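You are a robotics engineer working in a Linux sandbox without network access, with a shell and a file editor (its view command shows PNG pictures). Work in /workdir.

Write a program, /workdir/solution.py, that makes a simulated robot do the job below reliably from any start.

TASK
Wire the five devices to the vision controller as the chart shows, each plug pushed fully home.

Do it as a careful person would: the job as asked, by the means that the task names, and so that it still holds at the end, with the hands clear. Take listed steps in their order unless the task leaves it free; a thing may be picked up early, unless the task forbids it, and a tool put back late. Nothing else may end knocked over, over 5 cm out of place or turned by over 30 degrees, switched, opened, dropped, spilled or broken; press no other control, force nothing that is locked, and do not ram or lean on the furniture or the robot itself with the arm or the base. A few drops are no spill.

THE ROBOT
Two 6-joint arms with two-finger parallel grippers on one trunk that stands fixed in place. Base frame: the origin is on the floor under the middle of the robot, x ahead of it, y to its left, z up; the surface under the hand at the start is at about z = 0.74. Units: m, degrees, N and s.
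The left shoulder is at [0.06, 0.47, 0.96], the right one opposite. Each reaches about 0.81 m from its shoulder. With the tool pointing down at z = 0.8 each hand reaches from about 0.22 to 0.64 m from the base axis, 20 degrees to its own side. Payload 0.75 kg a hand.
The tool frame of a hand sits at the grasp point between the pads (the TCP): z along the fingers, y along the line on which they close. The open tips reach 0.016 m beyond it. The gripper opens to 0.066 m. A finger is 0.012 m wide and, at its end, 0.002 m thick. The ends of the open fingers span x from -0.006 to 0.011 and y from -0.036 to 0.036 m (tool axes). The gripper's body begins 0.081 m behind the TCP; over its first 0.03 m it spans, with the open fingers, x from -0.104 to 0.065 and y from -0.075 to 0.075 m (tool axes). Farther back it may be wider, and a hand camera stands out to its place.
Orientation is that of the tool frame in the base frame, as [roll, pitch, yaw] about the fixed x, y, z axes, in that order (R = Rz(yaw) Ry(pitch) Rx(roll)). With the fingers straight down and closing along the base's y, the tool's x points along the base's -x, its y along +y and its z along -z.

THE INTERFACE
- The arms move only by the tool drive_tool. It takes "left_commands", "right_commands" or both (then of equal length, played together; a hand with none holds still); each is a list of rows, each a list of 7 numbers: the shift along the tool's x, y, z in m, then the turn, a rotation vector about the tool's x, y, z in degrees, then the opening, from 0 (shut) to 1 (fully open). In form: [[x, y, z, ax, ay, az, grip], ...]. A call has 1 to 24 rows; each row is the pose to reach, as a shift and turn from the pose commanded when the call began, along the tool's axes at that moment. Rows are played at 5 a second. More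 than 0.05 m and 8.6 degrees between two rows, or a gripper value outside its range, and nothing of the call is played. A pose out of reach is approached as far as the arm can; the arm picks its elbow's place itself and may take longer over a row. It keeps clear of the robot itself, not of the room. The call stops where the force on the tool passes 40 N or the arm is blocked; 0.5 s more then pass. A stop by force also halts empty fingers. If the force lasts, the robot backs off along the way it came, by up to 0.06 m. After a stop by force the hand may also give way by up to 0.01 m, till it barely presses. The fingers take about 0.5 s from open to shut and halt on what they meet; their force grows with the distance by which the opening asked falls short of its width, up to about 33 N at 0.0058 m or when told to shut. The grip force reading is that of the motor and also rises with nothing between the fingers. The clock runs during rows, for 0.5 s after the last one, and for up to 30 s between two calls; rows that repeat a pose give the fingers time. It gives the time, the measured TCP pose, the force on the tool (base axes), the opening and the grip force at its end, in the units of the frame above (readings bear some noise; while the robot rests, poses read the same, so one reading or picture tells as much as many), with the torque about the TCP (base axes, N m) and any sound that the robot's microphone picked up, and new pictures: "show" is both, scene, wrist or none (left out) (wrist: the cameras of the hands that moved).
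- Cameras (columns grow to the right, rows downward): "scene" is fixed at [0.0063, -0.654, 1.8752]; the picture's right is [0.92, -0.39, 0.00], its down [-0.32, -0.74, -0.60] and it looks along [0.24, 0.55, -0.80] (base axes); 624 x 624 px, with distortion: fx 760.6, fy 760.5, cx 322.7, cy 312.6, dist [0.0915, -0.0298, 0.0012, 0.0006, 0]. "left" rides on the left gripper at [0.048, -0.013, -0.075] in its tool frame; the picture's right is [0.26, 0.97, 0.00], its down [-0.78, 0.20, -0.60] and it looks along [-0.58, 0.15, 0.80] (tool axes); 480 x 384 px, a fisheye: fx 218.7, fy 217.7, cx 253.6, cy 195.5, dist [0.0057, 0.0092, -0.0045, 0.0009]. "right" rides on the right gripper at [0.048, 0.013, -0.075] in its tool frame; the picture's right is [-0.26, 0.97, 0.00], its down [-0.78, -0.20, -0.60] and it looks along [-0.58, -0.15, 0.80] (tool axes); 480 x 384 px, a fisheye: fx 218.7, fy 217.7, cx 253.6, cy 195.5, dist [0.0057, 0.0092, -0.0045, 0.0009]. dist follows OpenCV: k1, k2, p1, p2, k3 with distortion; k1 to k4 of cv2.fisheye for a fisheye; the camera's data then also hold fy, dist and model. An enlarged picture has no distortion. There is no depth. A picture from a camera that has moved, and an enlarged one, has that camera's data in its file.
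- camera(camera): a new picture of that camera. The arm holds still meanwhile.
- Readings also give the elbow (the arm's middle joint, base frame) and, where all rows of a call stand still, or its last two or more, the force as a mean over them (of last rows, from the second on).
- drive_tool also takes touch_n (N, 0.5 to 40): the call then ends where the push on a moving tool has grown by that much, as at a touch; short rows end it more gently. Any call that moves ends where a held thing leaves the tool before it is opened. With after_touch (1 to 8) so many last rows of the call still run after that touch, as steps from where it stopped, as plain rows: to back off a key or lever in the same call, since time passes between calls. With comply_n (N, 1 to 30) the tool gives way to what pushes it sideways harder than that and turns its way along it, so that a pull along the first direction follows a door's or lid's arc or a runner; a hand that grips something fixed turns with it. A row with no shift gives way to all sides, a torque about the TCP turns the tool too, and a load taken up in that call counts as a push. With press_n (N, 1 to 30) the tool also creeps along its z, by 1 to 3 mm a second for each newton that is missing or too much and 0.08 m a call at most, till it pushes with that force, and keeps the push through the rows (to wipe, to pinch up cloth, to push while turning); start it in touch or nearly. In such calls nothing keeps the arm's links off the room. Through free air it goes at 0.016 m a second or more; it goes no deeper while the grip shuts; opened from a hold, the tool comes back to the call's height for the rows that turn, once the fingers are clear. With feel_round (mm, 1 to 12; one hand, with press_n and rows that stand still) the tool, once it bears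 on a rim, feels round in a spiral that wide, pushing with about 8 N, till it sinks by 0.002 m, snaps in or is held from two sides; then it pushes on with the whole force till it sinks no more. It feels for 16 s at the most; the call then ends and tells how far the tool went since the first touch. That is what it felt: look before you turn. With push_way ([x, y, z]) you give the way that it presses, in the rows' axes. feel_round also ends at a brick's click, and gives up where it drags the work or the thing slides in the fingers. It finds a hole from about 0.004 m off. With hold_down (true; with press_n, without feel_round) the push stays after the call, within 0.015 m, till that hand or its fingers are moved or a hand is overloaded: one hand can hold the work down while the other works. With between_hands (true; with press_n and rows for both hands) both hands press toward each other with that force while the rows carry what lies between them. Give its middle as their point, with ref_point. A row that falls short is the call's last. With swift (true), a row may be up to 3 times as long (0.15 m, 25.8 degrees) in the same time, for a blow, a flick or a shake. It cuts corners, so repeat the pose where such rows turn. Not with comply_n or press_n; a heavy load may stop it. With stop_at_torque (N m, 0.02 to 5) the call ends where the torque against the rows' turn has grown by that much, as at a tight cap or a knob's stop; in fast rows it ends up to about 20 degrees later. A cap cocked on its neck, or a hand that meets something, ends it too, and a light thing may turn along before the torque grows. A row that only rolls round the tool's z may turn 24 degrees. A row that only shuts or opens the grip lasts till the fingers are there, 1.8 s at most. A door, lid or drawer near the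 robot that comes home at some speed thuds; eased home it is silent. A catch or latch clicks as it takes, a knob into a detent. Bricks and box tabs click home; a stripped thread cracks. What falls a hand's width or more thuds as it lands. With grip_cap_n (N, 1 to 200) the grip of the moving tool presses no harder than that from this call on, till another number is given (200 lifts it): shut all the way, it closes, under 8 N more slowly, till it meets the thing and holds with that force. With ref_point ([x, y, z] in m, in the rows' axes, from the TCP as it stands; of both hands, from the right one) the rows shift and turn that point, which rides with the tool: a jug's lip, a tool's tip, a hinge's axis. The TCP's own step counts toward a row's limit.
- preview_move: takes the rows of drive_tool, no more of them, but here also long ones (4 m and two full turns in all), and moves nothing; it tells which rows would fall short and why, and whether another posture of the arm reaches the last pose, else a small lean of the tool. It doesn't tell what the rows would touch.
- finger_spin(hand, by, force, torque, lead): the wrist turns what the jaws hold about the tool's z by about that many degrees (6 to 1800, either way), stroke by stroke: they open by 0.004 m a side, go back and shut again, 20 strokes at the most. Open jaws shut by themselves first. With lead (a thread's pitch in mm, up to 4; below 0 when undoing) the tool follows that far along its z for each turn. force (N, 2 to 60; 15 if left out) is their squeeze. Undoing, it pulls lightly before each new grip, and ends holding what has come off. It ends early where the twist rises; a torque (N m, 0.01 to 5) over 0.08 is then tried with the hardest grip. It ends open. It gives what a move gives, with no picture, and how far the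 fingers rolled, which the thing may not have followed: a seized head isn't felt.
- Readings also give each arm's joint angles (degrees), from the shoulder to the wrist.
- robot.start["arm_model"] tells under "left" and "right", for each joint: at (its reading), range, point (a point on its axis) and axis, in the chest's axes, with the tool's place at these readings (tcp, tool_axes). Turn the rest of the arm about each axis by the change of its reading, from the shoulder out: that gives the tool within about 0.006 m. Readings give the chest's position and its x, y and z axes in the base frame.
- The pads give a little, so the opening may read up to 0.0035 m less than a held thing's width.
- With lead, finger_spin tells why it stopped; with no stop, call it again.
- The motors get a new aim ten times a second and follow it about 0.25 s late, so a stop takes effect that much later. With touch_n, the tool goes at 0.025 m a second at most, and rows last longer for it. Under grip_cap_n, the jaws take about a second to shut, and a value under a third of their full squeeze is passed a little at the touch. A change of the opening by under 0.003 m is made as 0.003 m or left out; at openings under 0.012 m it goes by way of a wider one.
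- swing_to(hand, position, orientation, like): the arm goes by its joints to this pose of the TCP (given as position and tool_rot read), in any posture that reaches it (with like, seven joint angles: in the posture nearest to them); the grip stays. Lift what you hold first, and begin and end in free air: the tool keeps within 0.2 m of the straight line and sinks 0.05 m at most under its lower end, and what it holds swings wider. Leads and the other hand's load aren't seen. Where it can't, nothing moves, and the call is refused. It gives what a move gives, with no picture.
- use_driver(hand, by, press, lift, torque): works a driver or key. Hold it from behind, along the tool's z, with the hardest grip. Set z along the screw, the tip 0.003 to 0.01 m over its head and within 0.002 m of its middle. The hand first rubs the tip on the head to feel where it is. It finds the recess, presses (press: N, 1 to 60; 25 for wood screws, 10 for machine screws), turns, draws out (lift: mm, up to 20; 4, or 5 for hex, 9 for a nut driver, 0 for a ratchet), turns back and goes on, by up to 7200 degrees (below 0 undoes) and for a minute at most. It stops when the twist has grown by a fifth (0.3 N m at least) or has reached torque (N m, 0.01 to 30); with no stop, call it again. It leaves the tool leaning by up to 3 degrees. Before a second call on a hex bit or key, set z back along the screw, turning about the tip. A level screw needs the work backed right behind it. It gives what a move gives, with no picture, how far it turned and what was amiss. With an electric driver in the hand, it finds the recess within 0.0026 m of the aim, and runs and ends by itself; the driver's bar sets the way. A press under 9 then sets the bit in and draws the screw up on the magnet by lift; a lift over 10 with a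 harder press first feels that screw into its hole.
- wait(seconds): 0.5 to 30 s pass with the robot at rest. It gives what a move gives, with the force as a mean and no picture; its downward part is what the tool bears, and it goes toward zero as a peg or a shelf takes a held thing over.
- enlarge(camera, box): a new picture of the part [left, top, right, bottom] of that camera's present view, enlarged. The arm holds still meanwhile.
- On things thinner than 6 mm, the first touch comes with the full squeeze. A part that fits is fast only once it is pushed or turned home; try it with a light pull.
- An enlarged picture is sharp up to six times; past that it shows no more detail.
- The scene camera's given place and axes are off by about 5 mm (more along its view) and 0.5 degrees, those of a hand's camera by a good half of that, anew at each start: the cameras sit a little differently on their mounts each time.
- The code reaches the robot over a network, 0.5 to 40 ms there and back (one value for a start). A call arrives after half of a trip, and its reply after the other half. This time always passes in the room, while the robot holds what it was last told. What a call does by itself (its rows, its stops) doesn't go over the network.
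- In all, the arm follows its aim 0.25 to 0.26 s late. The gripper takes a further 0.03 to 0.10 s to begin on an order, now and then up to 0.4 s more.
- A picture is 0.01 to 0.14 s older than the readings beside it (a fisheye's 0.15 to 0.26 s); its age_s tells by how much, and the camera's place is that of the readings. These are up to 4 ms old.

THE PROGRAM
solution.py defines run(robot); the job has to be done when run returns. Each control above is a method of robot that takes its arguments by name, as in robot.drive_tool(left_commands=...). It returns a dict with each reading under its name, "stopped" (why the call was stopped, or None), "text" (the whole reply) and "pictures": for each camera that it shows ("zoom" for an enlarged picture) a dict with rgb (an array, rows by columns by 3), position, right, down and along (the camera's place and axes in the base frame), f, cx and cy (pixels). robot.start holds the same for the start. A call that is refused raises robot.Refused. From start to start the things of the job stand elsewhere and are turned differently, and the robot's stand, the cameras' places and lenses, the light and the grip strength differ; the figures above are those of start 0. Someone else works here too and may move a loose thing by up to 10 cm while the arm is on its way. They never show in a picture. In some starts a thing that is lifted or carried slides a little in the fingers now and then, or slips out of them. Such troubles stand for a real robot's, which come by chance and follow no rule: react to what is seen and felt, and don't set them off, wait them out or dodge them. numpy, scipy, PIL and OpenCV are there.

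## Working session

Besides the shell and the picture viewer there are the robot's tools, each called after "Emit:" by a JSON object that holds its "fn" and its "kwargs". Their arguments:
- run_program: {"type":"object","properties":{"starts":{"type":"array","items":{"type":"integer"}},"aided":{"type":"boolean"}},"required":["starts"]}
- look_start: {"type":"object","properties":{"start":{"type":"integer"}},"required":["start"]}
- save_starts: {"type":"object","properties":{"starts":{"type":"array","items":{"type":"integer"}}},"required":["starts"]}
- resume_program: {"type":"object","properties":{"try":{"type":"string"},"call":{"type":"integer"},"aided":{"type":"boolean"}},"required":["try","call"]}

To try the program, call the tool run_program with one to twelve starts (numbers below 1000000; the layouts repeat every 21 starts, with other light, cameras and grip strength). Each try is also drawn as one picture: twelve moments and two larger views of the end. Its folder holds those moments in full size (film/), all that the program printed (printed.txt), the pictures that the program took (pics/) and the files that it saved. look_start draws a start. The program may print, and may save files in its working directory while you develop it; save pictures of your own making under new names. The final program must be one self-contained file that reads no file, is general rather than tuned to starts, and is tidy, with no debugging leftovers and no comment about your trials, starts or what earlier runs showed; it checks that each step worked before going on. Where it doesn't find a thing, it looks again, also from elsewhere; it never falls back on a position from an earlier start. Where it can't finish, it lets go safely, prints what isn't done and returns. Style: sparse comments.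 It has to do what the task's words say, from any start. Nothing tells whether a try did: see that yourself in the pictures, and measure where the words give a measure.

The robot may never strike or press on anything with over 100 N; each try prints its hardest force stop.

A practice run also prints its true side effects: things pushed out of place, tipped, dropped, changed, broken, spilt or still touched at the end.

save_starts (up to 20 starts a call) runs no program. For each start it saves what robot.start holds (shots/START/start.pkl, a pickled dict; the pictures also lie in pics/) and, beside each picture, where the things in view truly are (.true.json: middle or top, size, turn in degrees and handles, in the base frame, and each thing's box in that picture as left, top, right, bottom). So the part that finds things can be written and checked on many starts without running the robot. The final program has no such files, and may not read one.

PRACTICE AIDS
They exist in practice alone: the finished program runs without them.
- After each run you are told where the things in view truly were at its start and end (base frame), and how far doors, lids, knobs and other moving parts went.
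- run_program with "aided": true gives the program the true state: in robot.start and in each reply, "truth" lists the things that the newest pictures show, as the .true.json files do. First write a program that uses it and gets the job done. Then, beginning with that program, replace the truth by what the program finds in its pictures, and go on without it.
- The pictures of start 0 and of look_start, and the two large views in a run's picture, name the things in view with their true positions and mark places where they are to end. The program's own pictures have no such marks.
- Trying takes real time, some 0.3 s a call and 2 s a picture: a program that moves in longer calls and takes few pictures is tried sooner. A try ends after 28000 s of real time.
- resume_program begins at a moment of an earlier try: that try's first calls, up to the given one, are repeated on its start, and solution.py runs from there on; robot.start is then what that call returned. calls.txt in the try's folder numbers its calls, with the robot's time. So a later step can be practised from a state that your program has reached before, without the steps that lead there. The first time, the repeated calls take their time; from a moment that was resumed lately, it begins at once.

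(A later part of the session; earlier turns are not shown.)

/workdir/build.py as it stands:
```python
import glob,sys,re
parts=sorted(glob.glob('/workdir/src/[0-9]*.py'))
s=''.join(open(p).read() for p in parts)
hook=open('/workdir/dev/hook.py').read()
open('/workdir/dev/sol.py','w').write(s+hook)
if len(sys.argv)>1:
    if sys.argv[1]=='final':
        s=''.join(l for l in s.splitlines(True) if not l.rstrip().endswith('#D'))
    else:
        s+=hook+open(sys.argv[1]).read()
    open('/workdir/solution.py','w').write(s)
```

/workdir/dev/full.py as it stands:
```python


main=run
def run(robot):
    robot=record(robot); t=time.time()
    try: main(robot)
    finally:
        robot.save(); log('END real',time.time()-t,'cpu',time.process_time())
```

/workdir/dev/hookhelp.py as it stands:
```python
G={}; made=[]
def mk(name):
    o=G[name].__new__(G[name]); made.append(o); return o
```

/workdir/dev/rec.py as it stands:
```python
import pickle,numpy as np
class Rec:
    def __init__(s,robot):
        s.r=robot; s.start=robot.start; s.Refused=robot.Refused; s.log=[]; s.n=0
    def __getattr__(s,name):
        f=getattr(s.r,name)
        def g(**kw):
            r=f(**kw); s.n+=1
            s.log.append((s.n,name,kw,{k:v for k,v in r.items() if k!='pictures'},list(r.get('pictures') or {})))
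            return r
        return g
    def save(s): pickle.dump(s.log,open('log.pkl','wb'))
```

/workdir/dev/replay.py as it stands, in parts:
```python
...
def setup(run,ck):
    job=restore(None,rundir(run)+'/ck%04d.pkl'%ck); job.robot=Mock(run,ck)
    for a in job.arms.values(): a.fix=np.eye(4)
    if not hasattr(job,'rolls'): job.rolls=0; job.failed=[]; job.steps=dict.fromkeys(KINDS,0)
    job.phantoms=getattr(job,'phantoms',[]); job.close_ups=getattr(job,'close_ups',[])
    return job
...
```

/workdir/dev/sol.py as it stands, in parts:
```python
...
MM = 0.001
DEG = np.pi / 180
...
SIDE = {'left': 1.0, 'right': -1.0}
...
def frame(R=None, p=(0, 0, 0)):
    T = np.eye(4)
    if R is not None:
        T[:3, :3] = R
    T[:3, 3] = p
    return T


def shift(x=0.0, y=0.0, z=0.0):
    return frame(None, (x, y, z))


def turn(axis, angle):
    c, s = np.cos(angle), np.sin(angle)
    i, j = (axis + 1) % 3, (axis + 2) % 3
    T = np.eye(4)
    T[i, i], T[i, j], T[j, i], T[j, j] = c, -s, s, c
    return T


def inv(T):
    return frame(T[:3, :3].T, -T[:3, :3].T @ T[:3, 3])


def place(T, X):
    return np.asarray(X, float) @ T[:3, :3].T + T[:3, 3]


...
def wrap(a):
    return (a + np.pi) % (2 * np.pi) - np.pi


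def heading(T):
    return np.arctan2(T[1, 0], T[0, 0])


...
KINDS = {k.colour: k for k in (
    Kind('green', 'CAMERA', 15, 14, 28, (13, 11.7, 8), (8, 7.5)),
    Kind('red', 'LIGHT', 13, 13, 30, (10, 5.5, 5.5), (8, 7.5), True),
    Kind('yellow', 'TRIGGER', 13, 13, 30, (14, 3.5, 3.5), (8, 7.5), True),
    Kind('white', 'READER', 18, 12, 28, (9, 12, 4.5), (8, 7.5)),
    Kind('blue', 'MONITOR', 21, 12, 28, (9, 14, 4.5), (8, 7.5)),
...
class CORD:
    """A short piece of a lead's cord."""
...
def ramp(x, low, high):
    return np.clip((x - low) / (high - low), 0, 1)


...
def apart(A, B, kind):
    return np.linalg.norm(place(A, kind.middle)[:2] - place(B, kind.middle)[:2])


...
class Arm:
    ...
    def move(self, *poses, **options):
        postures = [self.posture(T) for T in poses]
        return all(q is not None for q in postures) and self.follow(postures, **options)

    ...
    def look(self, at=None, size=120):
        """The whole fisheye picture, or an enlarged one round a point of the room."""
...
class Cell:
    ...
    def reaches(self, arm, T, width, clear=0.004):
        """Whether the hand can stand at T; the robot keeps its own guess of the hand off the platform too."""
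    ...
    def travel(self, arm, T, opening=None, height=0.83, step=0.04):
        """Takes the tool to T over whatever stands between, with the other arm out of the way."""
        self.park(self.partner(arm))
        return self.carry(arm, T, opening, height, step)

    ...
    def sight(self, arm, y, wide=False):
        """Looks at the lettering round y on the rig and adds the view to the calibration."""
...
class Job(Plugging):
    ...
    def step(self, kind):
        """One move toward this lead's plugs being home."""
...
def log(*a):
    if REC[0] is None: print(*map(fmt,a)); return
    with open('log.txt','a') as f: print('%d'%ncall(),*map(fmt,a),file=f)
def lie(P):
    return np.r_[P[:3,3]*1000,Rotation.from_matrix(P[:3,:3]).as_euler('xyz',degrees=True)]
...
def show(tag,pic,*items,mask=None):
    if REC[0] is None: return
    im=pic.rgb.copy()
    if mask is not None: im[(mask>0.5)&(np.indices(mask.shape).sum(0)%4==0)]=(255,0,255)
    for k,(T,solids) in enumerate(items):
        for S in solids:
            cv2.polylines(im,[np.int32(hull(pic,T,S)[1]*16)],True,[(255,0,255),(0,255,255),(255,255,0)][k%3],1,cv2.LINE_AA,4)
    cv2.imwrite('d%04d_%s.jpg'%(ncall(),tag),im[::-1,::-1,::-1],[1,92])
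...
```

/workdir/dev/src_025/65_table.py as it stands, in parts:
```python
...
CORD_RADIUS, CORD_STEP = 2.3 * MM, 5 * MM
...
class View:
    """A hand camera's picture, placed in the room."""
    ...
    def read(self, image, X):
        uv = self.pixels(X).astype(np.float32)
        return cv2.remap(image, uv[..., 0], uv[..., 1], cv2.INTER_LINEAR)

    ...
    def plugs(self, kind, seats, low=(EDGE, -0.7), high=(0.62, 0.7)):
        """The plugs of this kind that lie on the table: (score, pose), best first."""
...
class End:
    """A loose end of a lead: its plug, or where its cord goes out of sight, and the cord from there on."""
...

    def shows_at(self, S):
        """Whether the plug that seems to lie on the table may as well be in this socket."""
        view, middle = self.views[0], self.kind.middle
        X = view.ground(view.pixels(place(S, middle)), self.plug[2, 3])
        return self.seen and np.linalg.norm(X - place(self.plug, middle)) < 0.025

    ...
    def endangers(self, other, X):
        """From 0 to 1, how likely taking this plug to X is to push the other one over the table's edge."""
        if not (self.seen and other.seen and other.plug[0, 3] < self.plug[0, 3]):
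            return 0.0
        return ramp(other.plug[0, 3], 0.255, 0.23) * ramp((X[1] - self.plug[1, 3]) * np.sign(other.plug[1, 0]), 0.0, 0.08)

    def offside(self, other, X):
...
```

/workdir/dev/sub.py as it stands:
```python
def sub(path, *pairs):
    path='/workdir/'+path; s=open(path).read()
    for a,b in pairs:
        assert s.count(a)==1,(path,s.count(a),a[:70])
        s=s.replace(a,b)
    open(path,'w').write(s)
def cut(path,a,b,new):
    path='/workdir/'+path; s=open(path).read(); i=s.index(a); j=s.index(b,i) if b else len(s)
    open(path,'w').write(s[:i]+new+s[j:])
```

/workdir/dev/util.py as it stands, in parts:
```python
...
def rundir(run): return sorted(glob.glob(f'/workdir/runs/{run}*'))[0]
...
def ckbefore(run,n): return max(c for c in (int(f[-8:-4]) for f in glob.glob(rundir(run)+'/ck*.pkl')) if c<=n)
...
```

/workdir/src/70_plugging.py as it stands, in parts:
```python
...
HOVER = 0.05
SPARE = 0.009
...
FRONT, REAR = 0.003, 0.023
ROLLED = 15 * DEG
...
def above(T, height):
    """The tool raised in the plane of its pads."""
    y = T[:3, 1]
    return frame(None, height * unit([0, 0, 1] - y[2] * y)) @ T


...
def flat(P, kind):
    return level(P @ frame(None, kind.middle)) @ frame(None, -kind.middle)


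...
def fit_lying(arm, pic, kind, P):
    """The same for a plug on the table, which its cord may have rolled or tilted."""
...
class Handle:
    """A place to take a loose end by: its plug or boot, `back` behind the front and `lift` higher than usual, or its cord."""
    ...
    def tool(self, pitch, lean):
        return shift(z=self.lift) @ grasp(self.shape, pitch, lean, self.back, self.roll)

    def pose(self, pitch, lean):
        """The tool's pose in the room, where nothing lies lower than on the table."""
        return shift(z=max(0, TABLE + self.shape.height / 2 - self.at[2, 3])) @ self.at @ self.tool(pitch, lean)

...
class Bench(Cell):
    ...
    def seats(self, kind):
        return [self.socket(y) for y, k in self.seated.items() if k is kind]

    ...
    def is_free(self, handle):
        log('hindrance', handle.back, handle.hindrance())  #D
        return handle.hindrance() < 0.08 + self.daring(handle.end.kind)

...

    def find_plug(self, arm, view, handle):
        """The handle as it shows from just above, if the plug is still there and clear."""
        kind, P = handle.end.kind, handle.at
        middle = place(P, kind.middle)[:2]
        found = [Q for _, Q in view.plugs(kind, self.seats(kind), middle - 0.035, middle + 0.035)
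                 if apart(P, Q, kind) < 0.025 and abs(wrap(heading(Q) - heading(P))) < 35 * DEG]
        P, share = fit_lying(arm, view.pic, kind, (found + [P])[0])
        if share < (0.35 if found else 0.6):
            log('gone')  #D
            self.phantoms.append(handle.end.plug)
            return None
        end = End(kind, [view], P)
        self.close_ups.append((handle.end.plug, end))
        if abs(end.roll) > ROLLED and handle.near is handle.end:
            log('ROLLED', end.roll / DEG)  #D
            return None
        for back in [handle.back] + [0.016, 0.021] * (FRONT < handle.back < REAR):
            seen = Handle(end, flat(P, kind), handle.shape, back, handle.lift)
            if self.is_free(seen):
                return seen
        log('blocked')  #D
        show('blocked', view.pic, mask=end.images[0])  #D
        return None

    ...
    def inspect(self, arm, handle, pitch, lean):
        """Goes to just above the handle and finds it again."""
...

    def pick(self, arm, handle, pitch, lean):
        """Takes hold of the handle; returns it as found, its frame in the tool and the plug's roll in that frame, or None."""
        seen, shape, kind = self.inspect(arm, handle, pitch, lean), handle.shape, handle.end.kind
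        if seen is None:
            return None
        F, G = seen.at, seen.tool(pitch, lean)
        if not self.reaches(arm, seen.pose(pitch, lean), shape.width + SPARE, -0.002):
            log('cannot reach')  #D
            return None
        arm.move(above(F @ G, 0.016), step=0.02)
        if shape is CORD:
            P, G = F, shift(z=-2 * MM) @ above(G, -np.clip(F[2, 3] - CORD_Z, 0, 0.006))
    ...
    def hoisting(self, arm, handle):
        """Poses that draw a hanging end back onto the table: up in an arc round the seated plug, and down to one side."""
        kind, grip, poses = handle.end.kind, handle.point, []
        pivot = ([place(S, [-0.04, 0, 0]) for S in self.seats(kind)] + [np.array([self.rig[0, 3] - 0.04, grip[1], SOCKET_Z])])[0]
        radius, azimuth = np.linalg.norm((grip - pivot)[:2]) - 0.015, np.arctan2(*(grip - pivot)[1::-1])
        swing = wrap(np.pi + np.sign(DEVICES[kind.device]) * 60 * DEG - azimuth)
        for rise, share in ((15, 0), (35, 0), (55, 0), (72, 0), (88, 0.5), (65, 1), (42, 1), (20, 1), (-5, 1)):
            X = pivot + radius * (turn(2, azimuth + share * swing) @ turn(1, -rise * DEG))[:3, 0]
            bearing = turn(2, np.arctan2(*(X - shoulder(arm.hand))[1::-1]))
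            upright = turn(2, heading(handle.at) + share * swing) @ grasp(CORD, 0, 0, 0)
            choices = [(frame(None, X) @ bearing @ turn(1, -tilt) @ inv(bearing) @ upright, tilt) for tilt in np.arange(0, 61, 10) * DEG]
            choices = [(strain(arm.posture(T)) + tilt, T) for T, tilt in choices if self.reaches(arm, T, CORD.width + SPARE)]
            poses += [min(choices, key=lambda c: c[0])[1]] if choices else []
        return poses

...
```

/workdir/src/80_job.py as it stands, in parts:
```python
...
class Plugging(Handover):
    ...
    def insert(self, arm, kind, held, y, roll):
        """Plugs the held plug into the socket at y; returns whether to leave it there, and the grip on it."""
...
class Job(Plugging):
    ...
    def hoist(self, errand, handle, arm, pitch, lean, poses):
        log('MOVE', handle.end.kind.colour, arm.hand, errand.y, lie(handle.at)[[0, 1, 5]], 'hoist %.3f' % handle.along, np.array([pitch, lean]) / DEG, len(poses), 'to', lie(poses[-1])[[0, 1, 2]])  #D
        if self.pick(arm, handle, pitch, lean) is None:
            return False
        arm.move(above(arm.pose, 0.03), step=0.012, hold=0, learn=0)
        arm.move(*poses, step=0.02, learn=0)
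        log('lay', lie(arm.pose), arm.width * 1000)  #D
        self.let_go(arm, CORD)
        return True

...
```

View /workdir/runs/026_start11/film.png

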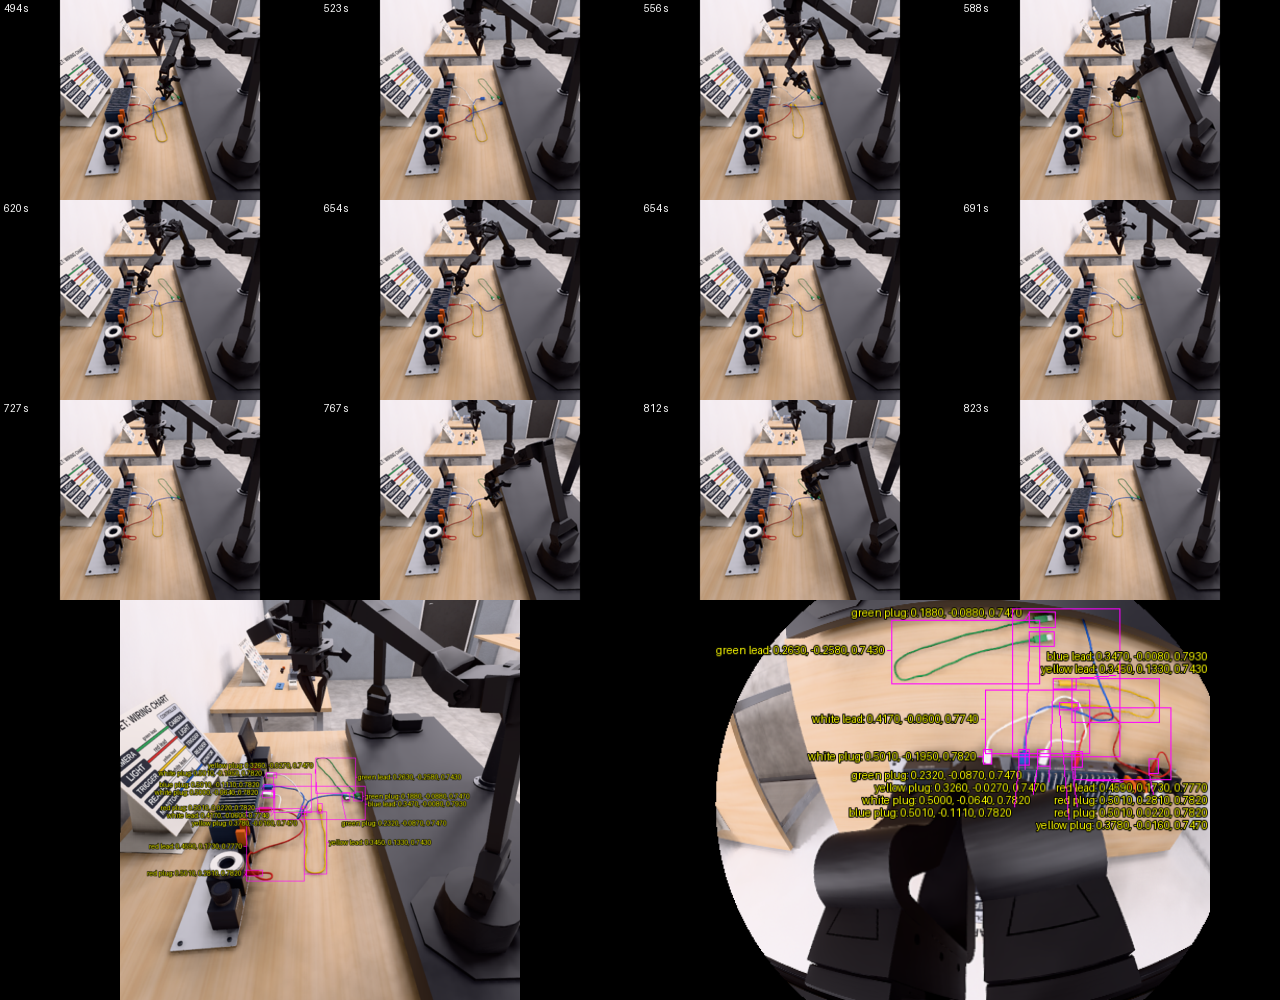

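View /workdir/view/b.png

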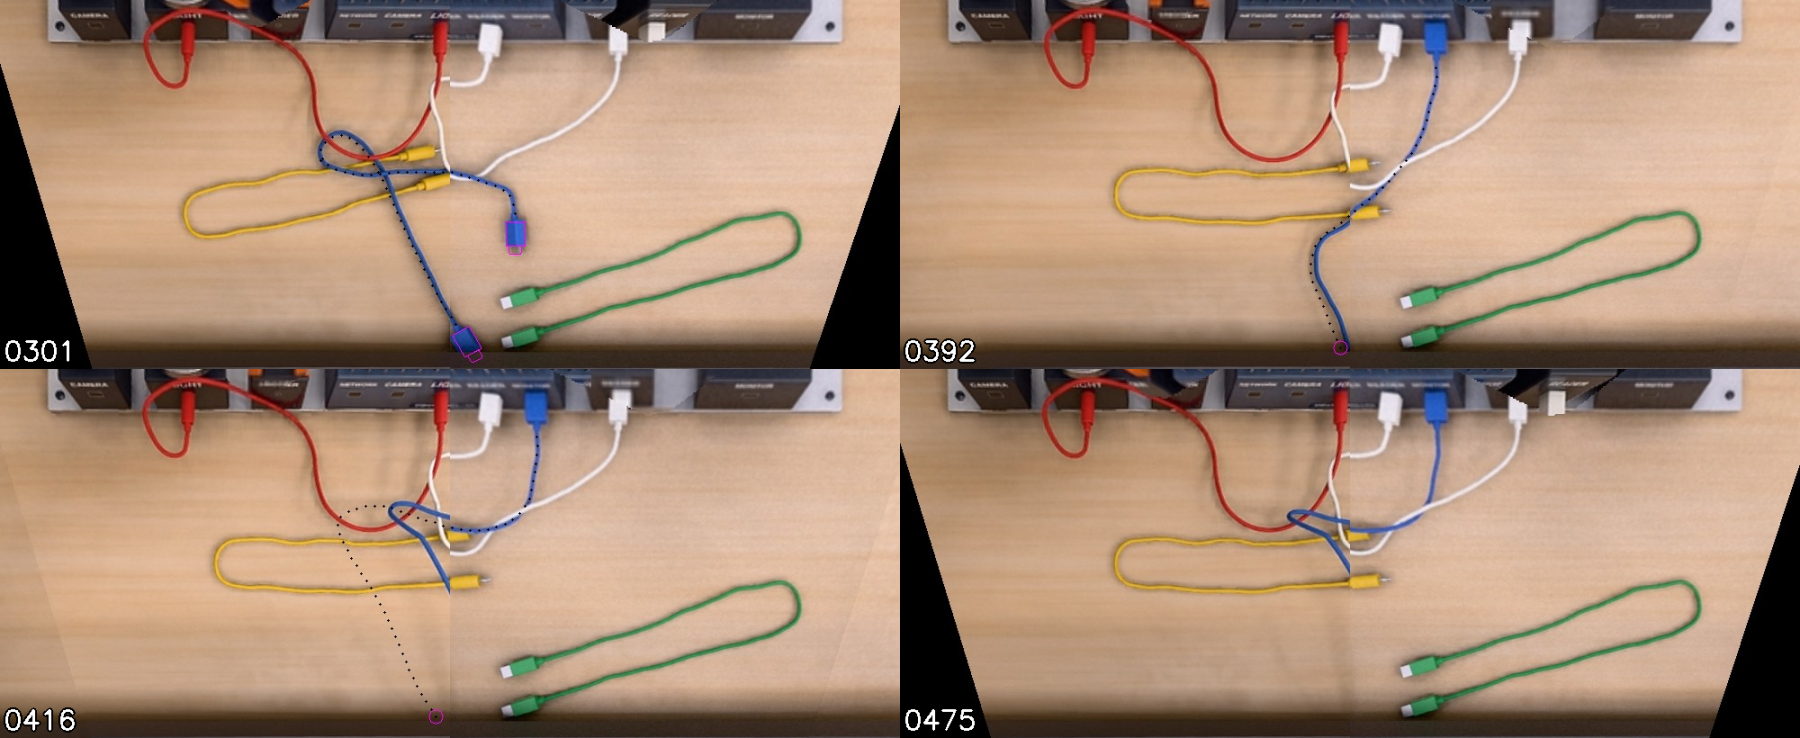

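```bash
cd /workdir && grep -h -A9 "hoist" runs/01[4-9]*/log.txt runs/02[01]*/log.txt | grep -E "hoist|STOP|lay|gone|grip|HEARD" | cut -c1-150 | head -60; grep -l hoist runs/*/log.txt; grep -h "STOP" runs/018*/log.txt runs/021*/log.txt | cut -c1-140
```

```text
461 hoist 0.277 2
464 lay [422.1 317.7 758.4 180.0 30.0 52.6] 2.9
479 gone
450 MOVE green left 0.375 [221.2 15.4 -164.0] hoist 0.035 [20.0 0.0] 9 to [353.2 -147.8 772.2]
460 grip 2.3
465 lay [351.1 -149.1 774.4 146.6 24.5 57.7] 2.3
runs/019_start8/log.txt
runs/020_start8/log.txt
runs/025_start7/log.txt
runs/026_start11/log.txt
441 STOP left None [('left hand out of reach, approached as far as the arm can', "row 1 (row 1: the arm would meet the robot's body; short b
442 STOP left None [('left hand out of reach, approached as far as the arm can', "row 1 (row 1: the arm would meet the robot's body; short b
464 STOP left None [('left hand out of reach, approached as far as the arm can', "row 2 (row 2: the arm would meet the robot's body; short b
465 STOP left None [('left hand out of reach, approached as far as the arm can', "row 1 (row 1: the arm would meet the robot's body; short b
391 STOP left stopped in row 2 (left hand): the held thing left the tool; the commanded pose is now the measured one []
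411 STOP left stopped in row 24 (left hand): the force on the tool passed its limit at 40 N (the readings are from after the stop); the comm
440 STOP left stopped in row 2 (left hand): the force on the tool passed its limit at 40 N (the readings are from after the stop); the comma
235 STOP right stopped in row 2 (right hand): the force on the tool passed its limit at 40 N (the readings are from after the stop); the com
204 STOP left stopped in row 6 (left hand): the held thing left the tool; the commanded pose is now the measured one []
541 STOP right stopped in row 1 (right hand): the force on the tool passed its limit at 40 N (the readings are from after the stop); the com
476 STOP left stopped in row 4 (left hand): the held thing left the tool; the commanded pose is now the measured one []
749 STOP left stopped in row 2 (left hand): the force on the tool passed its limit at 46 N (the readings are from after the stop); the comma
94 STOP left stopped in row 5 (left hand): the held thing left the tool; the commanded pose is now the measured one []
302 STOP right stopped in row 1 (right hand): the held thing left the tool; the commanded pose is now the measured one []
341 STOP left stopped in row 24 (left hand): the held thing left the tool; the commanded pose is now the measured one []
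458 STOP right stopped in row 3 (right hand): the force on the tool passed its limit at 40 N (the readings are from after the stop); the com
470 STOP right stopped in row 2 (right hand): the force on the tool passed its limit at 40 N (the readings are from after the stop); the com
537 STOP right stopped in row 5 (right hand): the held thing left the tool; the commanded pose is now the measured one []
661 STOP left stopped in row 6 (left hand): the force on the tool passed its limit at 40 N (the readings are from after the stop); the comma
383 STOP right stopped in row 4 (right hand): the force on the tool passed its limit at 40 N (the readings are from after the stop); the com
110 STOP right stopped in row 5 (right hand): the force on the tool passed its limit at 213 N (the readings are from after the stop); the co
134 STOP right stopped in row 4 (right hand): the held thing left the tool; the commanded pose is now the measured one []
48 STOP left stopped in row 5 (left hand): the held thing left the tool; the commanded pose is now the measured one []
429 STOP right stopped in row 14 (right hand): the held thing left the tool; the commanded pose is now the measured one []
```

```bash
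cd /workdir && cat > /tmp/e2.py <<'E'
import sys; sys.path.insert(0,'dev')
from sub import *
P='src/70_plugging.py'
s=open(P).read()
a=s.index('    def find_plug(self'); b=s.index('    def pick(self')
s=s[:a]+'''    def hover(self, arm, T, width):
        return any(self.travel(arm, T, width + SPARE, step=0.048) for _ in range(2))

    def find_plug(self, arm, handle, pitch, lean):
        """The handle as it shows from just above, if the plug is still there and clear."""
        if not self.hover(arm, above(handle.pose(pitch, lean), HOVER), handle.shape.width):
            return None
        kind, P, view = handle.end.kind, handle.at, View(arm, arm.look(handle.point, 160), self.rig)
        middle = place(P, kind.middle)[:2]
        found = [Q for _, Q in view.plugs(kind, self.seats(kind), middle - 0.035, middle + 0.035)
                 if apart(P, Q, kind) < 0.025 and abs(wrap(heading(Q) - heading(P))) < 35 * DEG]
        P, share = fit_lying(arm, view.pic, kind, (found + [P])[0])
        if share < (0.35 if found else 0.6):
            log('gone')  #D
            self.phantoms.append(handle.end.plug)
            return None
        end = End(kind, [view], P)
        self.close_ups.append((handle.end.plug, end))
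        if abs(end.roll) > ROLLED and handle.near is handle.end:
            log('ROLLED', end.roll / DEG)  #D
            return None
        for back in [handle.back] + [0.016, 0.021] * (FRONT < handle.back < REAR):
            seen = Handle(end, flat(P, kind), handle.shape, back, handle.lift)
            if self.is_free(seen):
                return seen
        log('blocked')  #D
        show('blocked', view.pic, mask=end.images[0])  #D
        return None

    def spot_cord(self, arm, end, F, G, hover, low, high):
        """Where two views show the cord that seemed to be at F, between these heights over it on the first line of sight."""
        T, ray, views = above(F @ G, hover), end.line_of_sight(F[:3, 3]), []
        if not self.reaches(arm, T, CORD.width + SPARE, 0) or not self.hover(arm, T, CORD.width):
            return None, None
        asides = [T @ shift(0, y * SIDE[arm.hand]) for y in (-0.028, 0.028, -0.018, 0.018)]
        for aside in [A for A in asides if self.reaches(arm, A, CORD.width + SPARE)][:1] + [None]:
            views.append(View(arm, arm.look(F[:3, 3] + ray * (low + high) / 3, 160 + 80 * (hover > HOVER)), self.rig))
            if aside is not None:
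                arm.move(aside)
        across = np.arange(-4, 4.1, 0.5) * MM
        profile = np.where(np.abs(across) < CORD_RADIUS, 1 / 9, -0.5 / 8)
        line = np.stack(np.meshgrid(np.arange(-10, 11, 5) * MM, across, 0.0, indexing='ij'), -1).reshape(-1, 3)
        ys, zs = (v.reshape(-1, 1) for v in np.meshgrid(np.arange(-20, 20.1, 0.5) * MM, np.linspace(low, high, 47)))
        spots, best = ys * [0, 1, 0] + zs * (ray @ F[:3, :3]), (0.45, None)
        for yaw in np.arange(-40, 41, 5) * DEG:
            X = place(F, spots[:, None] + place(turn(2, yaw), line))
            score = sum(view.read(view.colours[end.kind.colour], X).reshape(len(spots), 5, -1).mean(1) @ profile for view in views) / 2
            score -= (10 * np.abs(ys) + 0.12 * np.abs(zs) / high).ravel() + 0.2 * abs(yaw)
            if score.max() > best[0]:
                best = score.max(), F @ frame(None, spots[score.argmax()]) @ turn(2, yaw)
        if best[1] is None: log('gone'); show('nocord', views[0].pic)  #D
        else: log('cord', best[0], lie(inv(F) @ best[1])); show('cord', views[0].pic, (views[0].back @ best[1], [CORD.body]))  #D
        return best[1], views[0]

    def find_cord(self, arm, handle, pitch, lean):
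        """The handle as it shows from just above, if the cord is still there, on the table or over it, and clear."""
        end, G = handle.end, handle.tool(pitch, lean)
        F, view = self.spot_cord(arm, end, handle.at, G, HOVER, -0.006, 0.04)
        if F is None:
            F, view = self.spot_cord(arm, end, handle.at, G, 3 * HOVER, 0.02, 0.12)
            if F is not None:
                F, view = self.spot_cord(arm, end, F, G, HOVER, -0.015, 0.015)
        if F is None:
            return None
        piece = [F @ shift(x) for x in np.arange(-3, 4) * CORD_STEP]
        seen = Handle(End(end.kind, [view], F @ shift(0.2), piece), F, CORD, along=0.015)
        if not self.is_free(seen): log('blocked')  #D
        return seen if self.is_free(seen) else None

'''+s[b:]
open(P,'w').write(s)
sub(P,('''        seen, shape, kind = self.inspect(arm, handle, pitch, lean), handle.shape, handle.end.kind
''','''        shape, kind = handle.shape, handle.end.kind
        seen = (self.find_cord if shape is CORD else self.find_plug)(arm, handle, pitch, lean)
'''),
('''"""Poses that draw a hanging end back onto the table: up in an arc round the seated plug, and down to one side."""''',
'''"""Poses that draw a hanging end back onto the table: level at first, then up over the seated plug and down to one side."""'''),
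('''        for rise, share in ((15, 0), (35, 0), (55, 0), (72, 0), (88, 0.5), (65, 1), (42, 1), (20, 1), (-5, 1)):
            X = pivot + radius * (''','''        for far, rise, share in ((0.75, 8, 0), (0.5, 15, 0), (0.3, 45, 0), (0.6, 72, 0), (1, 88, 0.5),
                                 (1, 65, 1), (1, 42, 1), (1, 20, 1), (1, -5, 1)):
            X = pivot + far * radius * ('''))
P='src/65_table.py'
sub(P,('''    def shows_at(self, S):''','''    def line_of_sight(self, X):
        """The way from X to the camera that saw it, per metre of height."""
        eye = max(self.views, key=lambda view: view.read(view.open, X[None, None]).item() > 0.9).eye
        return (eye - X) / (eye - X)[2]

    def shows_at(self, S):'''),
('''        return ramp(other.plug[0, 3], 0.255, 0.23) * ramp((X[1] - self.plug[1, 3]) * np.sign(other.plug[1, 0]), 0.0, 0.08)
''','''        pushes = ramp((X[1] - self.plug[1, 3]) * np.sign(other.plug[1, 0]), 0.0, 0.08)
        return ramp(other.plug[0, 3], 0.255, 0.23) * max(pushes, ramp(other.plug[0, 0], -0.4, -0.7))
'''))
P='src/80_job.py'
sub(P,('''        arm.move(*poses, step=0.02, learn=0)
''','''        if not any(arm.move(*poses, step=0.015, learn=0) for _ in range(2)):
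            arm.move(poses[-1], step=0.015, learn=0)
'''))
E
python3 /tmp/e2.py && python3 build.py dev/res.py && grep -n "endangers" src/*.py && printf '026_start11 384\n025_start7 331\n' >> dev/resume.txt && cd dev && python3 t22.py 026 11:301
```

```text
src/65_table.py:164:    def endangers(self, other, X):
src/70_plugging.py:387:                cost += 10 * max(0, np.linalg.norm(X - other.plug[:3, 3]) - 0.28) + 10 * end.endangers(other, X)
src/80_job.py:201:            self.cost += 14 * end.endangers(other, job.socket(self.y)[:3, 3])
11:301 6s errands (-0.33, 1.0) (-0.11, 15) 19p 20p 13r 13r 12r || MOVE blue left -0.33 [220 7.0 -148] cord 0.025 [30 0.0] to [321 4.3 -146]
```

```bash
cd /workdir/dev && cat > t34.py <<'E'
from replay import *
import sol,re
for a in sys.argv[2:]:
    s,n=a.split(':'); run=sys.argv[1]+'_start'+s; ck=ckbefore(run,int(n))
    col=[l.split()[2] for l in open(rundir(run)+'/log.txt') if l.startswith('%d CHECKPOINT'%ck)][0]
    job=setup(run,ck); t=time.time()
    def pick(arm,handle,pitch,lean):
        print((job.find_cord if handle.shape is CORD else job.find_plug)(arm,handle,pitch,lean)); raise Stop
    job.pick=pick
    try: job.step(KINDS[col])
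    except Stop: pass
    print(a,'%.0fs'%(time.time()-t))
E
python3 t34.py 026 11:392 11:416 11:301 2>&1 | grep -v option | cut -c1-160; python3 t34.py 025 7:339 | grep -v option | cut -c1-160
```

```text
ends blue (False, '[173.3 10.0 -153.8]', 76)
errands (-0.33, 0.0) 8.2h 7.7h
MOVE blue left -0.33 [214.6 27.9 -157.4] hoist 0.045 [30.0 0.0] 9 to [332.3 132.7 772.5]
cord 0.856 [0.8 10.0 12.0 0.0 0.0 5.0]
hindrance 0 0
hindrance 0 0
<sol.Handle object at 0x7f17853cb6a0>
11:392 4s
ends blue (False, '[173.7 15.0 -145.7]', 112)
errands (-0.33, 0.0) 8.4h 8.2h
MOVE blue left -0.33 [221.0 43.0 -155.4] hoist 0.055 [30.0 0.0] 9 to [331.4 133.9 772.3]
gone
gone
None
11:416 4s
ends blue 0.81 0.78 (True, '[286.0 -72.8 180.0]', 49) (True, '[167.9 -25.8 -150.0]', 60)
errands (-0.33, 1.0) (-0.11, 15.3) 19.1p 20.1p 13.3r 13.1r 12.4r
MOVE blue left -0.33 [220.5 7.0 -148.5] cord 0.025 [30.0 0.0] to [321.6 4.3 -146.8]
gone
gone
None
11:301 7s
ends blue 0.54 (True, '[468.0 -43.5 120.0]', 58)
errands (-0.11, 0.0) 9.3r
MOVE blue right -0.11 [495.2 -109.4 99.6] cord 0.035 [-10.0 -20.0] to [403.7 -130.5 132.6]
cord 0.604 [-5.0 15.8 33.0 0.0 0.0 0.0]
hindrance 0 0
hindrance 0 0
<sol.Handle object at 0x7fb19ff7b120>
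7:339 4s
```

```bash
cd /workdir && python3 build.py dev/full.py && rm -rf dev/src_027 && cp -r src dev/src_027 && python3 -m pyflakes solution.py 2>/dev/null | head
```

```text
(no output)
```

Emit:
{"fn": "run_program", "kwargs": {"starts": [28,29,32,38,39,37,24,31,34,22,26,40]}}

```text
start 28: the program ran to its end; ended at 963 s after 563 calls; force stops 0; side effects: none; picture: runs/027_start28/film.png
truly, at the start (base frame, m): green lead middle [0.22, -0.306, 0.743]; green plug middle [0.206, -0.121, 0.747], turned -2.0 degrees; green plug middle [0.247, -0.134, 0.747], turned -2.0 degrees; red lead middle [0.353, -0.178, 0.743]; red plug middle [0.307, -0.013, 0.746], turned 9.0 degrees; red plug middle [0.35, -0.018, 0.746], turned 9.0 degrees; yellow lead middle [0.317, 0.255, 0.743]; yellow plug middle [0.204, 0.138, 0.746], turned 143.0 degrees; yellow plug middle [0.245, 0.123, 0.746], turned 143.0 degrees; white lead middle [0.479, 0.228, 0.743]; white plug middle [0.436, 0.103, 0.746], turned 156.0 degrees; white plug middle [0.479, 0.097, 0.746], turned 156.0 degrees; blue lead middle [0.405, 0.171, 0.744]; blue plug middle [0.396, 0.013, 0.746], turned -174.0 degrees; blue plug middle [0.437, 0.029, 0.746], turned -174.0 degrees
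truly, at the end (base frame, m): green lead middle [0.343, 0.216, 0.757]; green plug middle [0.503, 0.375, 0.783], turned -91.0 degrees; green plug middle [0.503, 0.066, 0.782], turned -91.0 degrees; red lead middle [0.372, 0.112, 0.757]; red plug middle [0.501, 0.28, 0.782], turned -89.0 degrees; red plug middle [0.501, 0.022, 0.782], turned -90.0 degrees; yellow lead middle [0.416, 0.121, 0.764]; yellow plug middle [0.503, -0.022, 0.782], turned -91.0 degrees; yellow plug middle [0.503, 0.188, 0.782], turned -90.0 degrees; white lead middle [0.394, -0.08, 0.761]; white plug middle [0.501, -0.195, 0.782], turned -90.0 degrees; white plug middle [0.501, -0.066, 0.781], turned -90.0 degrees; blue lead middle [0.433, -0.148, 0.77]; blue plug middle [0.501, -0.11, 0.782], turned -89.0 degrees; blue plug middle [0.501, -0.33, 0.782], turned -90.0 degrees
All ten plugs are home.

start 29: the program ran to its end; ended at 1005 s after 586 calls; force stops 0; side effects: none; picture: runs/027_start29/film.png
truly, at the start (base frame, m): green lead middle [0.301, -0.248, 0.744]; green plug middle [0.212, -0.084, 0.747], turned 22.0 degrees; green plug middle [0.257, -0.081, 0.747], turned 22.0 degrees; red lead middle [0.338, -0.311, 0.744]; red plug middle [0.367, -0.147, 0.746], turned -12.0 degrees; red plug middle [0.395, -0.157, 0.746], turned -13.0 degrees; yellow lead middle [0.422, 0.109, 0.743]; yellow plug middle [0.308, -0.007, 0.746], turned 143.0 degrees; yellow plug middle [0.349, -0.023, 0.746], turned 143.0 degrees; white lead middle [0.397, 0.177, 0.745]; white plug middle [0.444, 0.046, 0.746], turned -153.0 degrees; white plug middle [0.474, 0.076, 0.746], turned -150.0 degrees; blue lead middle [0.279, 0.219, 0.743]; blue plug middle [0.283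, 0.056, 0.746], turned -173.0 degrees; blue plug middle [0.322, 0.076, 0.746], turned -165.0 degrees
truly, at the end (base frame, m): green lead middle [0.343, 0.218, 0.757]; green plug middle [0.503, 0.375, 0.782], turned -89.0 degrees; green plug middle [0.503, 0.066, 0.782], turned -91.0 degrees; red lead middle [0.379, 0.085, 0.761]; red plug middle [0.501, 0.279, 0.782], turned -88.0 degrees; red plug middle [0.501, 0.021, 0.782], turned -88.0 degrees; yellow lead middle [0.361, 0.09, 0.758]; yellow plug middle [0.503, -0.022, 0.782], turned -90.0 degrees; yellow plug middle [0.503, 0.188, 0.782], turned -90.0 degrees; white lead middle [0.376, -0.109, 0.767]; white plug middle [0.501, -0.195, 0.782], turned -91.0 degrees; white plug middle [0.501, -0.066, 0.782], turned -89.0 degrees; blue lead middle [0.379, -0.164, 0.76]; blue plug middle [0.501, -0.33, 0.782], turned -90.0 degrees; blue plug middle [0.501, -0.109, 0.782], turned -92.0 degrees
All ten plugs are home.

start 32: the program ran to its end; ended at 1128 s after 625 calls; force stops 0; side effects: none; picture: runs/027_start32/film.png
truly, at the start (base frame, m): green lead middle [0.263, -0.258, 0.743]; green plug middle [0.188, -0.088, 0.747], turned 17.0 degrees; green plug middle [0.232, -0.086, 0.747], turned 17.0 degrees; red lead middle [0.483, -0.301, 0.743]; red plug middle [0.451, -0.143, 0.746], turned 23.0 degrees; red plug middle [0.494, -0.137, 0.746], turned 23.0 degrees; yellow lead middle [0.338, 0.177, 0.743]; yellow plug middle [0.353, 0.017, 0.746], turned -166.0 degrees; yellow plug middle [0.393, 0.034, 0.746], turned -168.0 degrees; white lead middle [0.342, 0.236, 0.746]; white plug middle [0.404, 0.113, 0.747], turned -144.0 degrees; white plug middle [0.435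, 0.145, 0.746], turned -145.0 degrees; blue lead middle [0.268, 0.169, 0.744]; blue plug middle [0.237, 0.007, 0.746], turned 176.0 degrees; blue plug middle [0.281, 0.022, 0.746], turned 178.0 degrees
truly, at the end (base frame, m): green lead middle [0.343, 0.219, 0.758]; green plug middle [0.503, 0.375, 0.782], turned -89.0 degrees; green plug middle [0.503, 0.067, 0.782], turned -92.0 degrees; red lead middle [0.466, 0.214, 0.786]; red plug middle [0.5, 0.281, 0.782], turned -93.0 degrees; red plug middle [0.5, 0.023, 0.782], turned -159.0 degrees; yellow lead middle [0.357, 0.087, 0.758]; yellow plug middle [0.503, -0.022, 0.782], turned -91.0 degrees; yellow plug middle [0.503, 0.188, 0.782], turned -90.0 degrees; white lead middle [0.455, -0.113, 0.779]; white plug middle [0.501, -0.195, 0.781], turned -90.0 degrees; white plug middle [0.497, -0.067, 0.78], turned -89.0 degrees; blue lead middle [0.477, -0.188, 0.775]; blue plug middle [0.501, -0.33, 0.782], turned -90.0 degrees; blue plug middle [0.501, -0.109, 0.782], turned -94.0 degrees
All ten plugs are home.

start 38: the program ran to its end; ended at 1649 s after 883 calls; force stops 1, the hardest at 40 N; side effects: none; picture: runs/027_start38/film.png
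truly, at the start (base frame, m): green lead middle [0.349, -0.229, 0.743]; green plug middle [0.232, -0.084, 0.747], turned 33.0 degrees; green plug middle [0.274, -0.072, 0.747], turned 33.0 degrees; red lead middle [0.472, -0.291, 0.744]; red plug middle [0.434, -0.132, 0.746], turned 20.0 degrees; red plug middle [0.478, -0.129, 0.746], turned 20.0 degrees; yellow lead middle [0.32, 0.139, 0.747]; yellow plug middle [0.222, 0.006, 0.746], turned 154.0 degrees; yellow plug middle [0.268, 0.002, 0.748], turned 150.0 degrees; white lead middle [0.35, 0.153, 0.746]; white plug middle [0.354, 0.013, 0.746], turned -172.0 degrees; white plug middle [0.391, 0.033, 0.746], turned -170.0 degrees; blue lead middle [0.359, 0.225, 0.745]; blue plug middle [0.278, 0.086, 0.747], turned 162.0 degrees; blue plug middle [0.323, 0.078, 0.746], turned 159.0 degrees
truly, at the end (base frame, m): green lead middle [0.436, 0.148, 0.765]; green plug middle [0.503, 0.066, 0.782], turned 88.0 degrees; green plug middle [0.503, 0.375, 0.782], turned -89.0 degrees; red lead middle [0.399, 0.181, 0.759]; red plug middle [0.5, 0.281, 0.783], turned -92.0 degrees; red plug middle [0.5, 0.022, 0.782], turned -90.0 degrees; yellow lead middle [0.412, 0.032, 0.777]; yellow plug middle [0.503, -0.022, 0.782], turned 90.0 degrees; yellow plug middle [0.503, 0.187, 0.782], turned 92.0 degrees; white lead middle [0.395, -0.058, 0.759]; white plug middle [0.496, -0.194, 0.751], turned -141.0 degrees; white plug middle [0.374, 0.0, 0.753], turned -120.0 degrees; blue lead middle [0.418, -0.149, 0.764]; blue plug middle [0.501, -0.11, 0.782], turned -90.0 degrees; blue plug middle [0.501, -0.33, 0.782], turned -91.0 degrees
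Not done: white lead to the device's READER socket; white lead to the controller's READER socket

start 39: the program ran to its end; ended at 1155 s after 665 calls; force stops 0; side effects: none; picture: runs/027_start39/film.png
truly, at the start (base frame, m): green lead middle [0.281, -0.26, 0.744]; green plug middle [0.201, -0.094, 0.747], turned 14.0 degrees; green plug middle [0.244, -0.089, 0.747], turned 15.0 degrees; red lead middle [0.347, -0.271, 0.743]; red plug middle [0.349, -0.099, 0.746], turned -8.0 degrees; red plug middle [0.39, -0.116, 0.746], turned -8.0 degrees; yellow lead middle [0.258, 0.172, 0.743]; yellow plug middle [0.189, 0.025, 0.746], turned 162.0 degrees; yellow plug middle [0.232, 0.024, 0.746], turned 162.0 degrees; white lead middle [0.375, 0.181, 0.745]; white plug middle [0.38, 0.041, 0.746], turned -173.0 degrees; white plug middle [0.417, 0.062, 0.746], turned -170.0 degrees; blue lead middle [0.344, 0.201, 0.743]; blue plug middle [0.28, 0.042, 0.746], turned 163.0 degrees; blue plug middle [0.317, 0.065, 0.746], turned 160.0 degrees
truly, at the end (base frame, m): green lead middle [0.455, 0.216, 0.771]; green plug middle [0.504, 0.066, 0.782], turned 90.0 degrees; green plug middle [0.503, 0.375, 0.783], turned 90.0 degrees; red lead middle [0.374, 0.095, 0.758]; red plug middle [0.5, 0.279, 0.782], turned -89.0 degrees; red plug middle [0.5, 0.021, 0.782], turned -86.0 degrees; yellow lead middle [0.357, 0.089, 0.759]; yellow plug middle [0.503, -0.022, 0.782], turned -90.0 degrees; yellow plug middle [0.503, 0.188, 0.782], turned -89.0 degrees; white lead middle [0.38, -0.118, 0.756]; white plug middle [0.501, -0.196, 0.782], turned -88.0 degrees; white plug middle [0.501, -0.065, 0.782], turned -92.0 degrees;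 blue lead middle [0.412, -0.181, 0.764]; blue plug middle [0.501, -0.11, 0.782], turned -89.0 degrees; blue plug middle [0.501, -0.33, 0.783], turned 89.0 degrees
All ten plugs are home.

start 37: the program ran to its end; ended at 1682 s after 968 calls; force stops 2, the hardest at 40 N; side effects: none; picture: runs/027_start37/film.png
truly, at the start (base frame, m): green lead middle [0.345, -0.22, 0.743]; green plug middle [0.364, -0.073, 0.747], turned 36.0 degrees; green plug middle [0.406, -0.058, 0.747], turned 36.0 degrees; red lead middle [0.379, -0.243, 0.751]; red plug middle [0.39, -0.219, 0.747], turned 29.0 degrees; red plug middle [0.433, -0.209, 0.746], turned 29.0 degrees; yellow lead middle [0.268, 0.206, 0.745]; yellow plug middle [0.205, 0.068, 0.746], turned 171.0 degrees; yellow plug middle [0.249, 0.046, 0.747], turned 170.0 degrees; white lead middle [0.486, 0.172, 0.743]; white plug middle [0.445, 0.046, 0.746], turned 157.0 degrees; white plug middle [0.488, 0.04, 0.746], turned 157.0 degrees; blue lead middle [0.288, 0.174, 0.744]; blue plug middle [0.288, 0.014, 0.746], turned -176.0 degrees; blue plug middle [0.329, 0.027, 0.746], turned -172.0 degrees
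truly, at the end (base frame, m): green lead middle [0.396, 0.264, 0.787]; green plug middle [0.503, 0.067, 0.782], turned -92.0 degrees; green plug middle [0.503, 0.375, 0.783], turned -91.0 degrees; red lead middle [0.433, 0.099, 0.767]; red plug middle [0.5, 0.279, 0.782], turned 94.0 degrees; red plug middle [0.5, 0.021, 0.781], turned 91.0 degrees; yellow lead middle [0.444, 0.044, 0.787]; yellow plug middle [0.503, -0.022, 0.782], turned 91.0 degrees; yellow plug middle [0.503, 0.188, 0.782], turned -90.0 degrees; white lead middle [0.416, -0.102, 0.768]; white plug middle [0.501, -0.195, 0.782], turned -91.0 degrees; white plug middle [0.501, -0.066, 0.782], turned -91.0 degrees; blue lead middle [0.398, -0.15, 0.757]; blue plug middle [0.501, -0.33, 0.782], turned -90.0 degrees; blue plug middle [0.501, -0.11, 0.782], turned -91.0 degrees
All ten plugs are home.

start 24: the program ran to its end; ended at 1170 s after 683 calls; force stops 0; side effects: none; picture: runs/027_start24/film.png
truly, at the start (base frame, m): green lead middle [0.32, -0.22, 0.743]; green plug middle [0.194, -0.082, 0.747], turned 36.0 degrees; green plug middle [0.236, -0.067, 0.747], turned 36.0 degrees; red lead middle [0.482, -0.369, 0.743]; red plug middle [0.463, -0.198, 0.746], turned 0.0 degrees; red plug middle [0.505, -0.21, 0.746], turned 0.0 degrees; yellow lead middle [0.276, 0.147, 0.743]; yellow plug middle [0.303, -0.013, 0.746], turned -163.0 degrees; yellow plug middle [0.34, 0.01, 0.746], turned -163.0 degrees; white lead middle [0.487, 0.078, 0.745]; white plug middle [0.451, -0.04, 0.746], turned 146.0 degrees; white plug middle [0.493, -0.053, 0.746], turned 146.0 degrees; blue lead middle [0.441, 0.184, 0.743]; blue plug middle [0.41, 0.025, 0.746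], turned 176.0 degrees; blue plug middle [0.453, 0.034, 0.746], turned 176.0 degrees
truly, at the end (base frame, m): green lead middle [0.409, 0.131, 0.775]; green plug middle [0.502, 0.374, 0.782], turned -88.0 degrees; green plug middle [0.503, 0.066, 0.782], turned -90.0 degrees; red lead middle [0.35, 0.153, 0.756]; red plug middle [0.501, 0.28, 0.782], turned -90.0 degrees; red plug middle [0.5, 0.023, 0.782], turned -91.0 degrees; yellow lead middle [0.358, 0.086, 0.757]; yellow plug middle [0.503, -0.022, 0.782], turned -90.0 degrees; yellow plug middle [0.503, 0.188, 0.782], turned -90.0 degrees; white lead middle [0.376, -0.144, 0.761]; white plug middle [0.501, -0.195, 0.782], turned -90.0 degrees; white plug middle [0.501, -0.066, 0.782], turned -90.0 degrees; blue lead middle [0.376, -0.169, 0.763]; blue plug middle [0.501, -0.33, 0.782], turned -92.0 degrees; blue plug middle [0.501, -0.11, 0.782], turned -92.0 degrees
All ten plugs are home.

start 31: the program ran to its end; ended at 995 s after 559 calls; force stops 0; side effects: none; picture: runs/027_start31/film.png
truly, at the start (base frame, m): green lead middle [0.345, -0.318, 0.744]; green plug middle [0.246, -0.16, 0.747], turned 24.0 degrees; green plug middle [0.289, -0.154, 0.747], turned 24.0 degrees; red lead middle [0.312, -0.369, 0.744]; red plug middle [0.367, -0.217, 0.747], turned -36.0 degrees; red plug middle [0.412, -0.232, 0.747], turned -24.0 degrees; yellow lead middle [0.277, 0.137, 0.743]; yellow plug middle [0.289, 0.003, 0.746], turned 157.0 degrees; yellow plug middle [0.332, -0.002, 0.746], turned 157.0 degrees; white lead middle [0.43, 0.146, 0.743]; white plug middle [0.451, 0.008, 0.746], turned -163.0 degrees; white plug middle [0.487, 0.032, 0.746], turned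 -163.0 degrees; blue lead middle [0.373, 0.287, 0.743]; blue plug middle [0.302, 0.141, 0.746], turned 161.0 degrees; blue plug middle [0.346, 0.139, 0.746], turned 161.0 degrees; wiring chart middle [0.759, -0.089, 0.903], turned -94.0 degrees
truly, at the end (base frame, m): green lead middle [0.435, 0.157, 0.756]; green plug middle [0.503, 0.066, 0.782], turned -92.0 degrees; green plug middle [0.503, 0.374, 0.782], turned -88.0 degrees; red lead middle [0.42, 0.074, 0.757]; red plug middle [0.5, 0.279, 0.782], turned -87.0 degrees; red plug middle [0.5, 0.021, 0.782], turned -87.0 degrees; yellow lead middle [0.367, 0.061, 0.758]; yellow plug middle [0.503, -0.022, 0.782], turned -91.0 degrees; yellow plug middle [0.503, 0.188, 0.782], turned -90.0 degrees; white lead middle [0.399, -0.073, 0.762]; white plug middle [0.501, -0.194, 0.782], turned -92.0 degrees; white plug middle [0.501, -0.066, 0.783], turned -90.0 degrees; blue lead middle [0.357, -0.219, 0.758]; blue plug middle [0.501, -0.33, 0.782], turned -91.0 degrees; blue plug middle [0.501, -0.11, 0.782], turned -90.0 degrees
All ten plugs are home.

start 34: the simulator could not run this start; take another

start 22: the program ran to its end; ended at 928 s after 564 calls; force stops 0; side effects: none; picture: runs/027_start22/film.png
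truly, at the start (base frame, m): green lead middle [0.245, -0.289, 0.743]; green plug middle [0.208, -0.106, 0.747], turned 5.0 degrees; green plug middle [0.251, -0.114, 0.747], turned 5.0 degrees; red lead middle [0.32, -0.175, 0.743]; red plug middle [0.323, -0.003, 0.746], turned -8.0 degrees; red plug middle [0.363, -0.021, 0.746], turned -8.0 degrees; yellow lead middle [0.268, 0.203, 0.743]; yellow plug middle [0.205, 0.059, 0.746], turned 153.0 degrees; yellow plug middle [0.247, 0.051, 0.746], turned 153.0 degrees; white lead middle [0.489, 0.21, 0.743]; white plug middle [0.458, 0.08, 0.746], turned 164.0 degrees; white plug middle [0.501, 0.08, 0.746], turned 164.0 degrees; blue lead middle [0.342, 0.291, 0.743]; blue plug middle [0.291, 0.137, 0.746], turned 169.0 degrees; blue plug middle [0.334, 0.141, 0.746], turned 169.0 degrees
truly, at the end (base frame, m): green lead middle [0.412, 0.131, 0.768]; green plug middle [0.503, 0.374, 0.782], turned -88.0 degrees; green plug middle [0.503, 0.066, 0.782], turned -91.0 degrees; red lead middle [0.368, 0.154, 0.757]; red plug middle [0.5, 0.022, 0.783], turned -92.0 degrees; red plug middle [0.5, 0.279, 0.782], turned -88.0 degrees; yellow lead middle [0.359, 0.077, 0.754]; yellow plug middle [0.503, -0.022, 0.782], turned -90.0 degrees; yellow plug middle [0.503, 0.188, 0.782], turned -90.0 degrees; white lead middle [0.375, -0.138, 0.758]; white plug middle [0.501, -0.195, 0.782], turned -91.0 degrees; white plug middle [0.501, -0.067, 0.782], turned -88.0 degrees; blue lead middle [0.382, -0.168, 0.764]; blue plug middle [0.501, -0.329, 0.782], turned -93.0 degrees; blue plug middle [0.501, -0.109, 0.782], turned -94.0 degrees
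All ten plugs are home.

start 26: the simulator could not run this start; take another

start 40: the simulator could not run this start; take another
```

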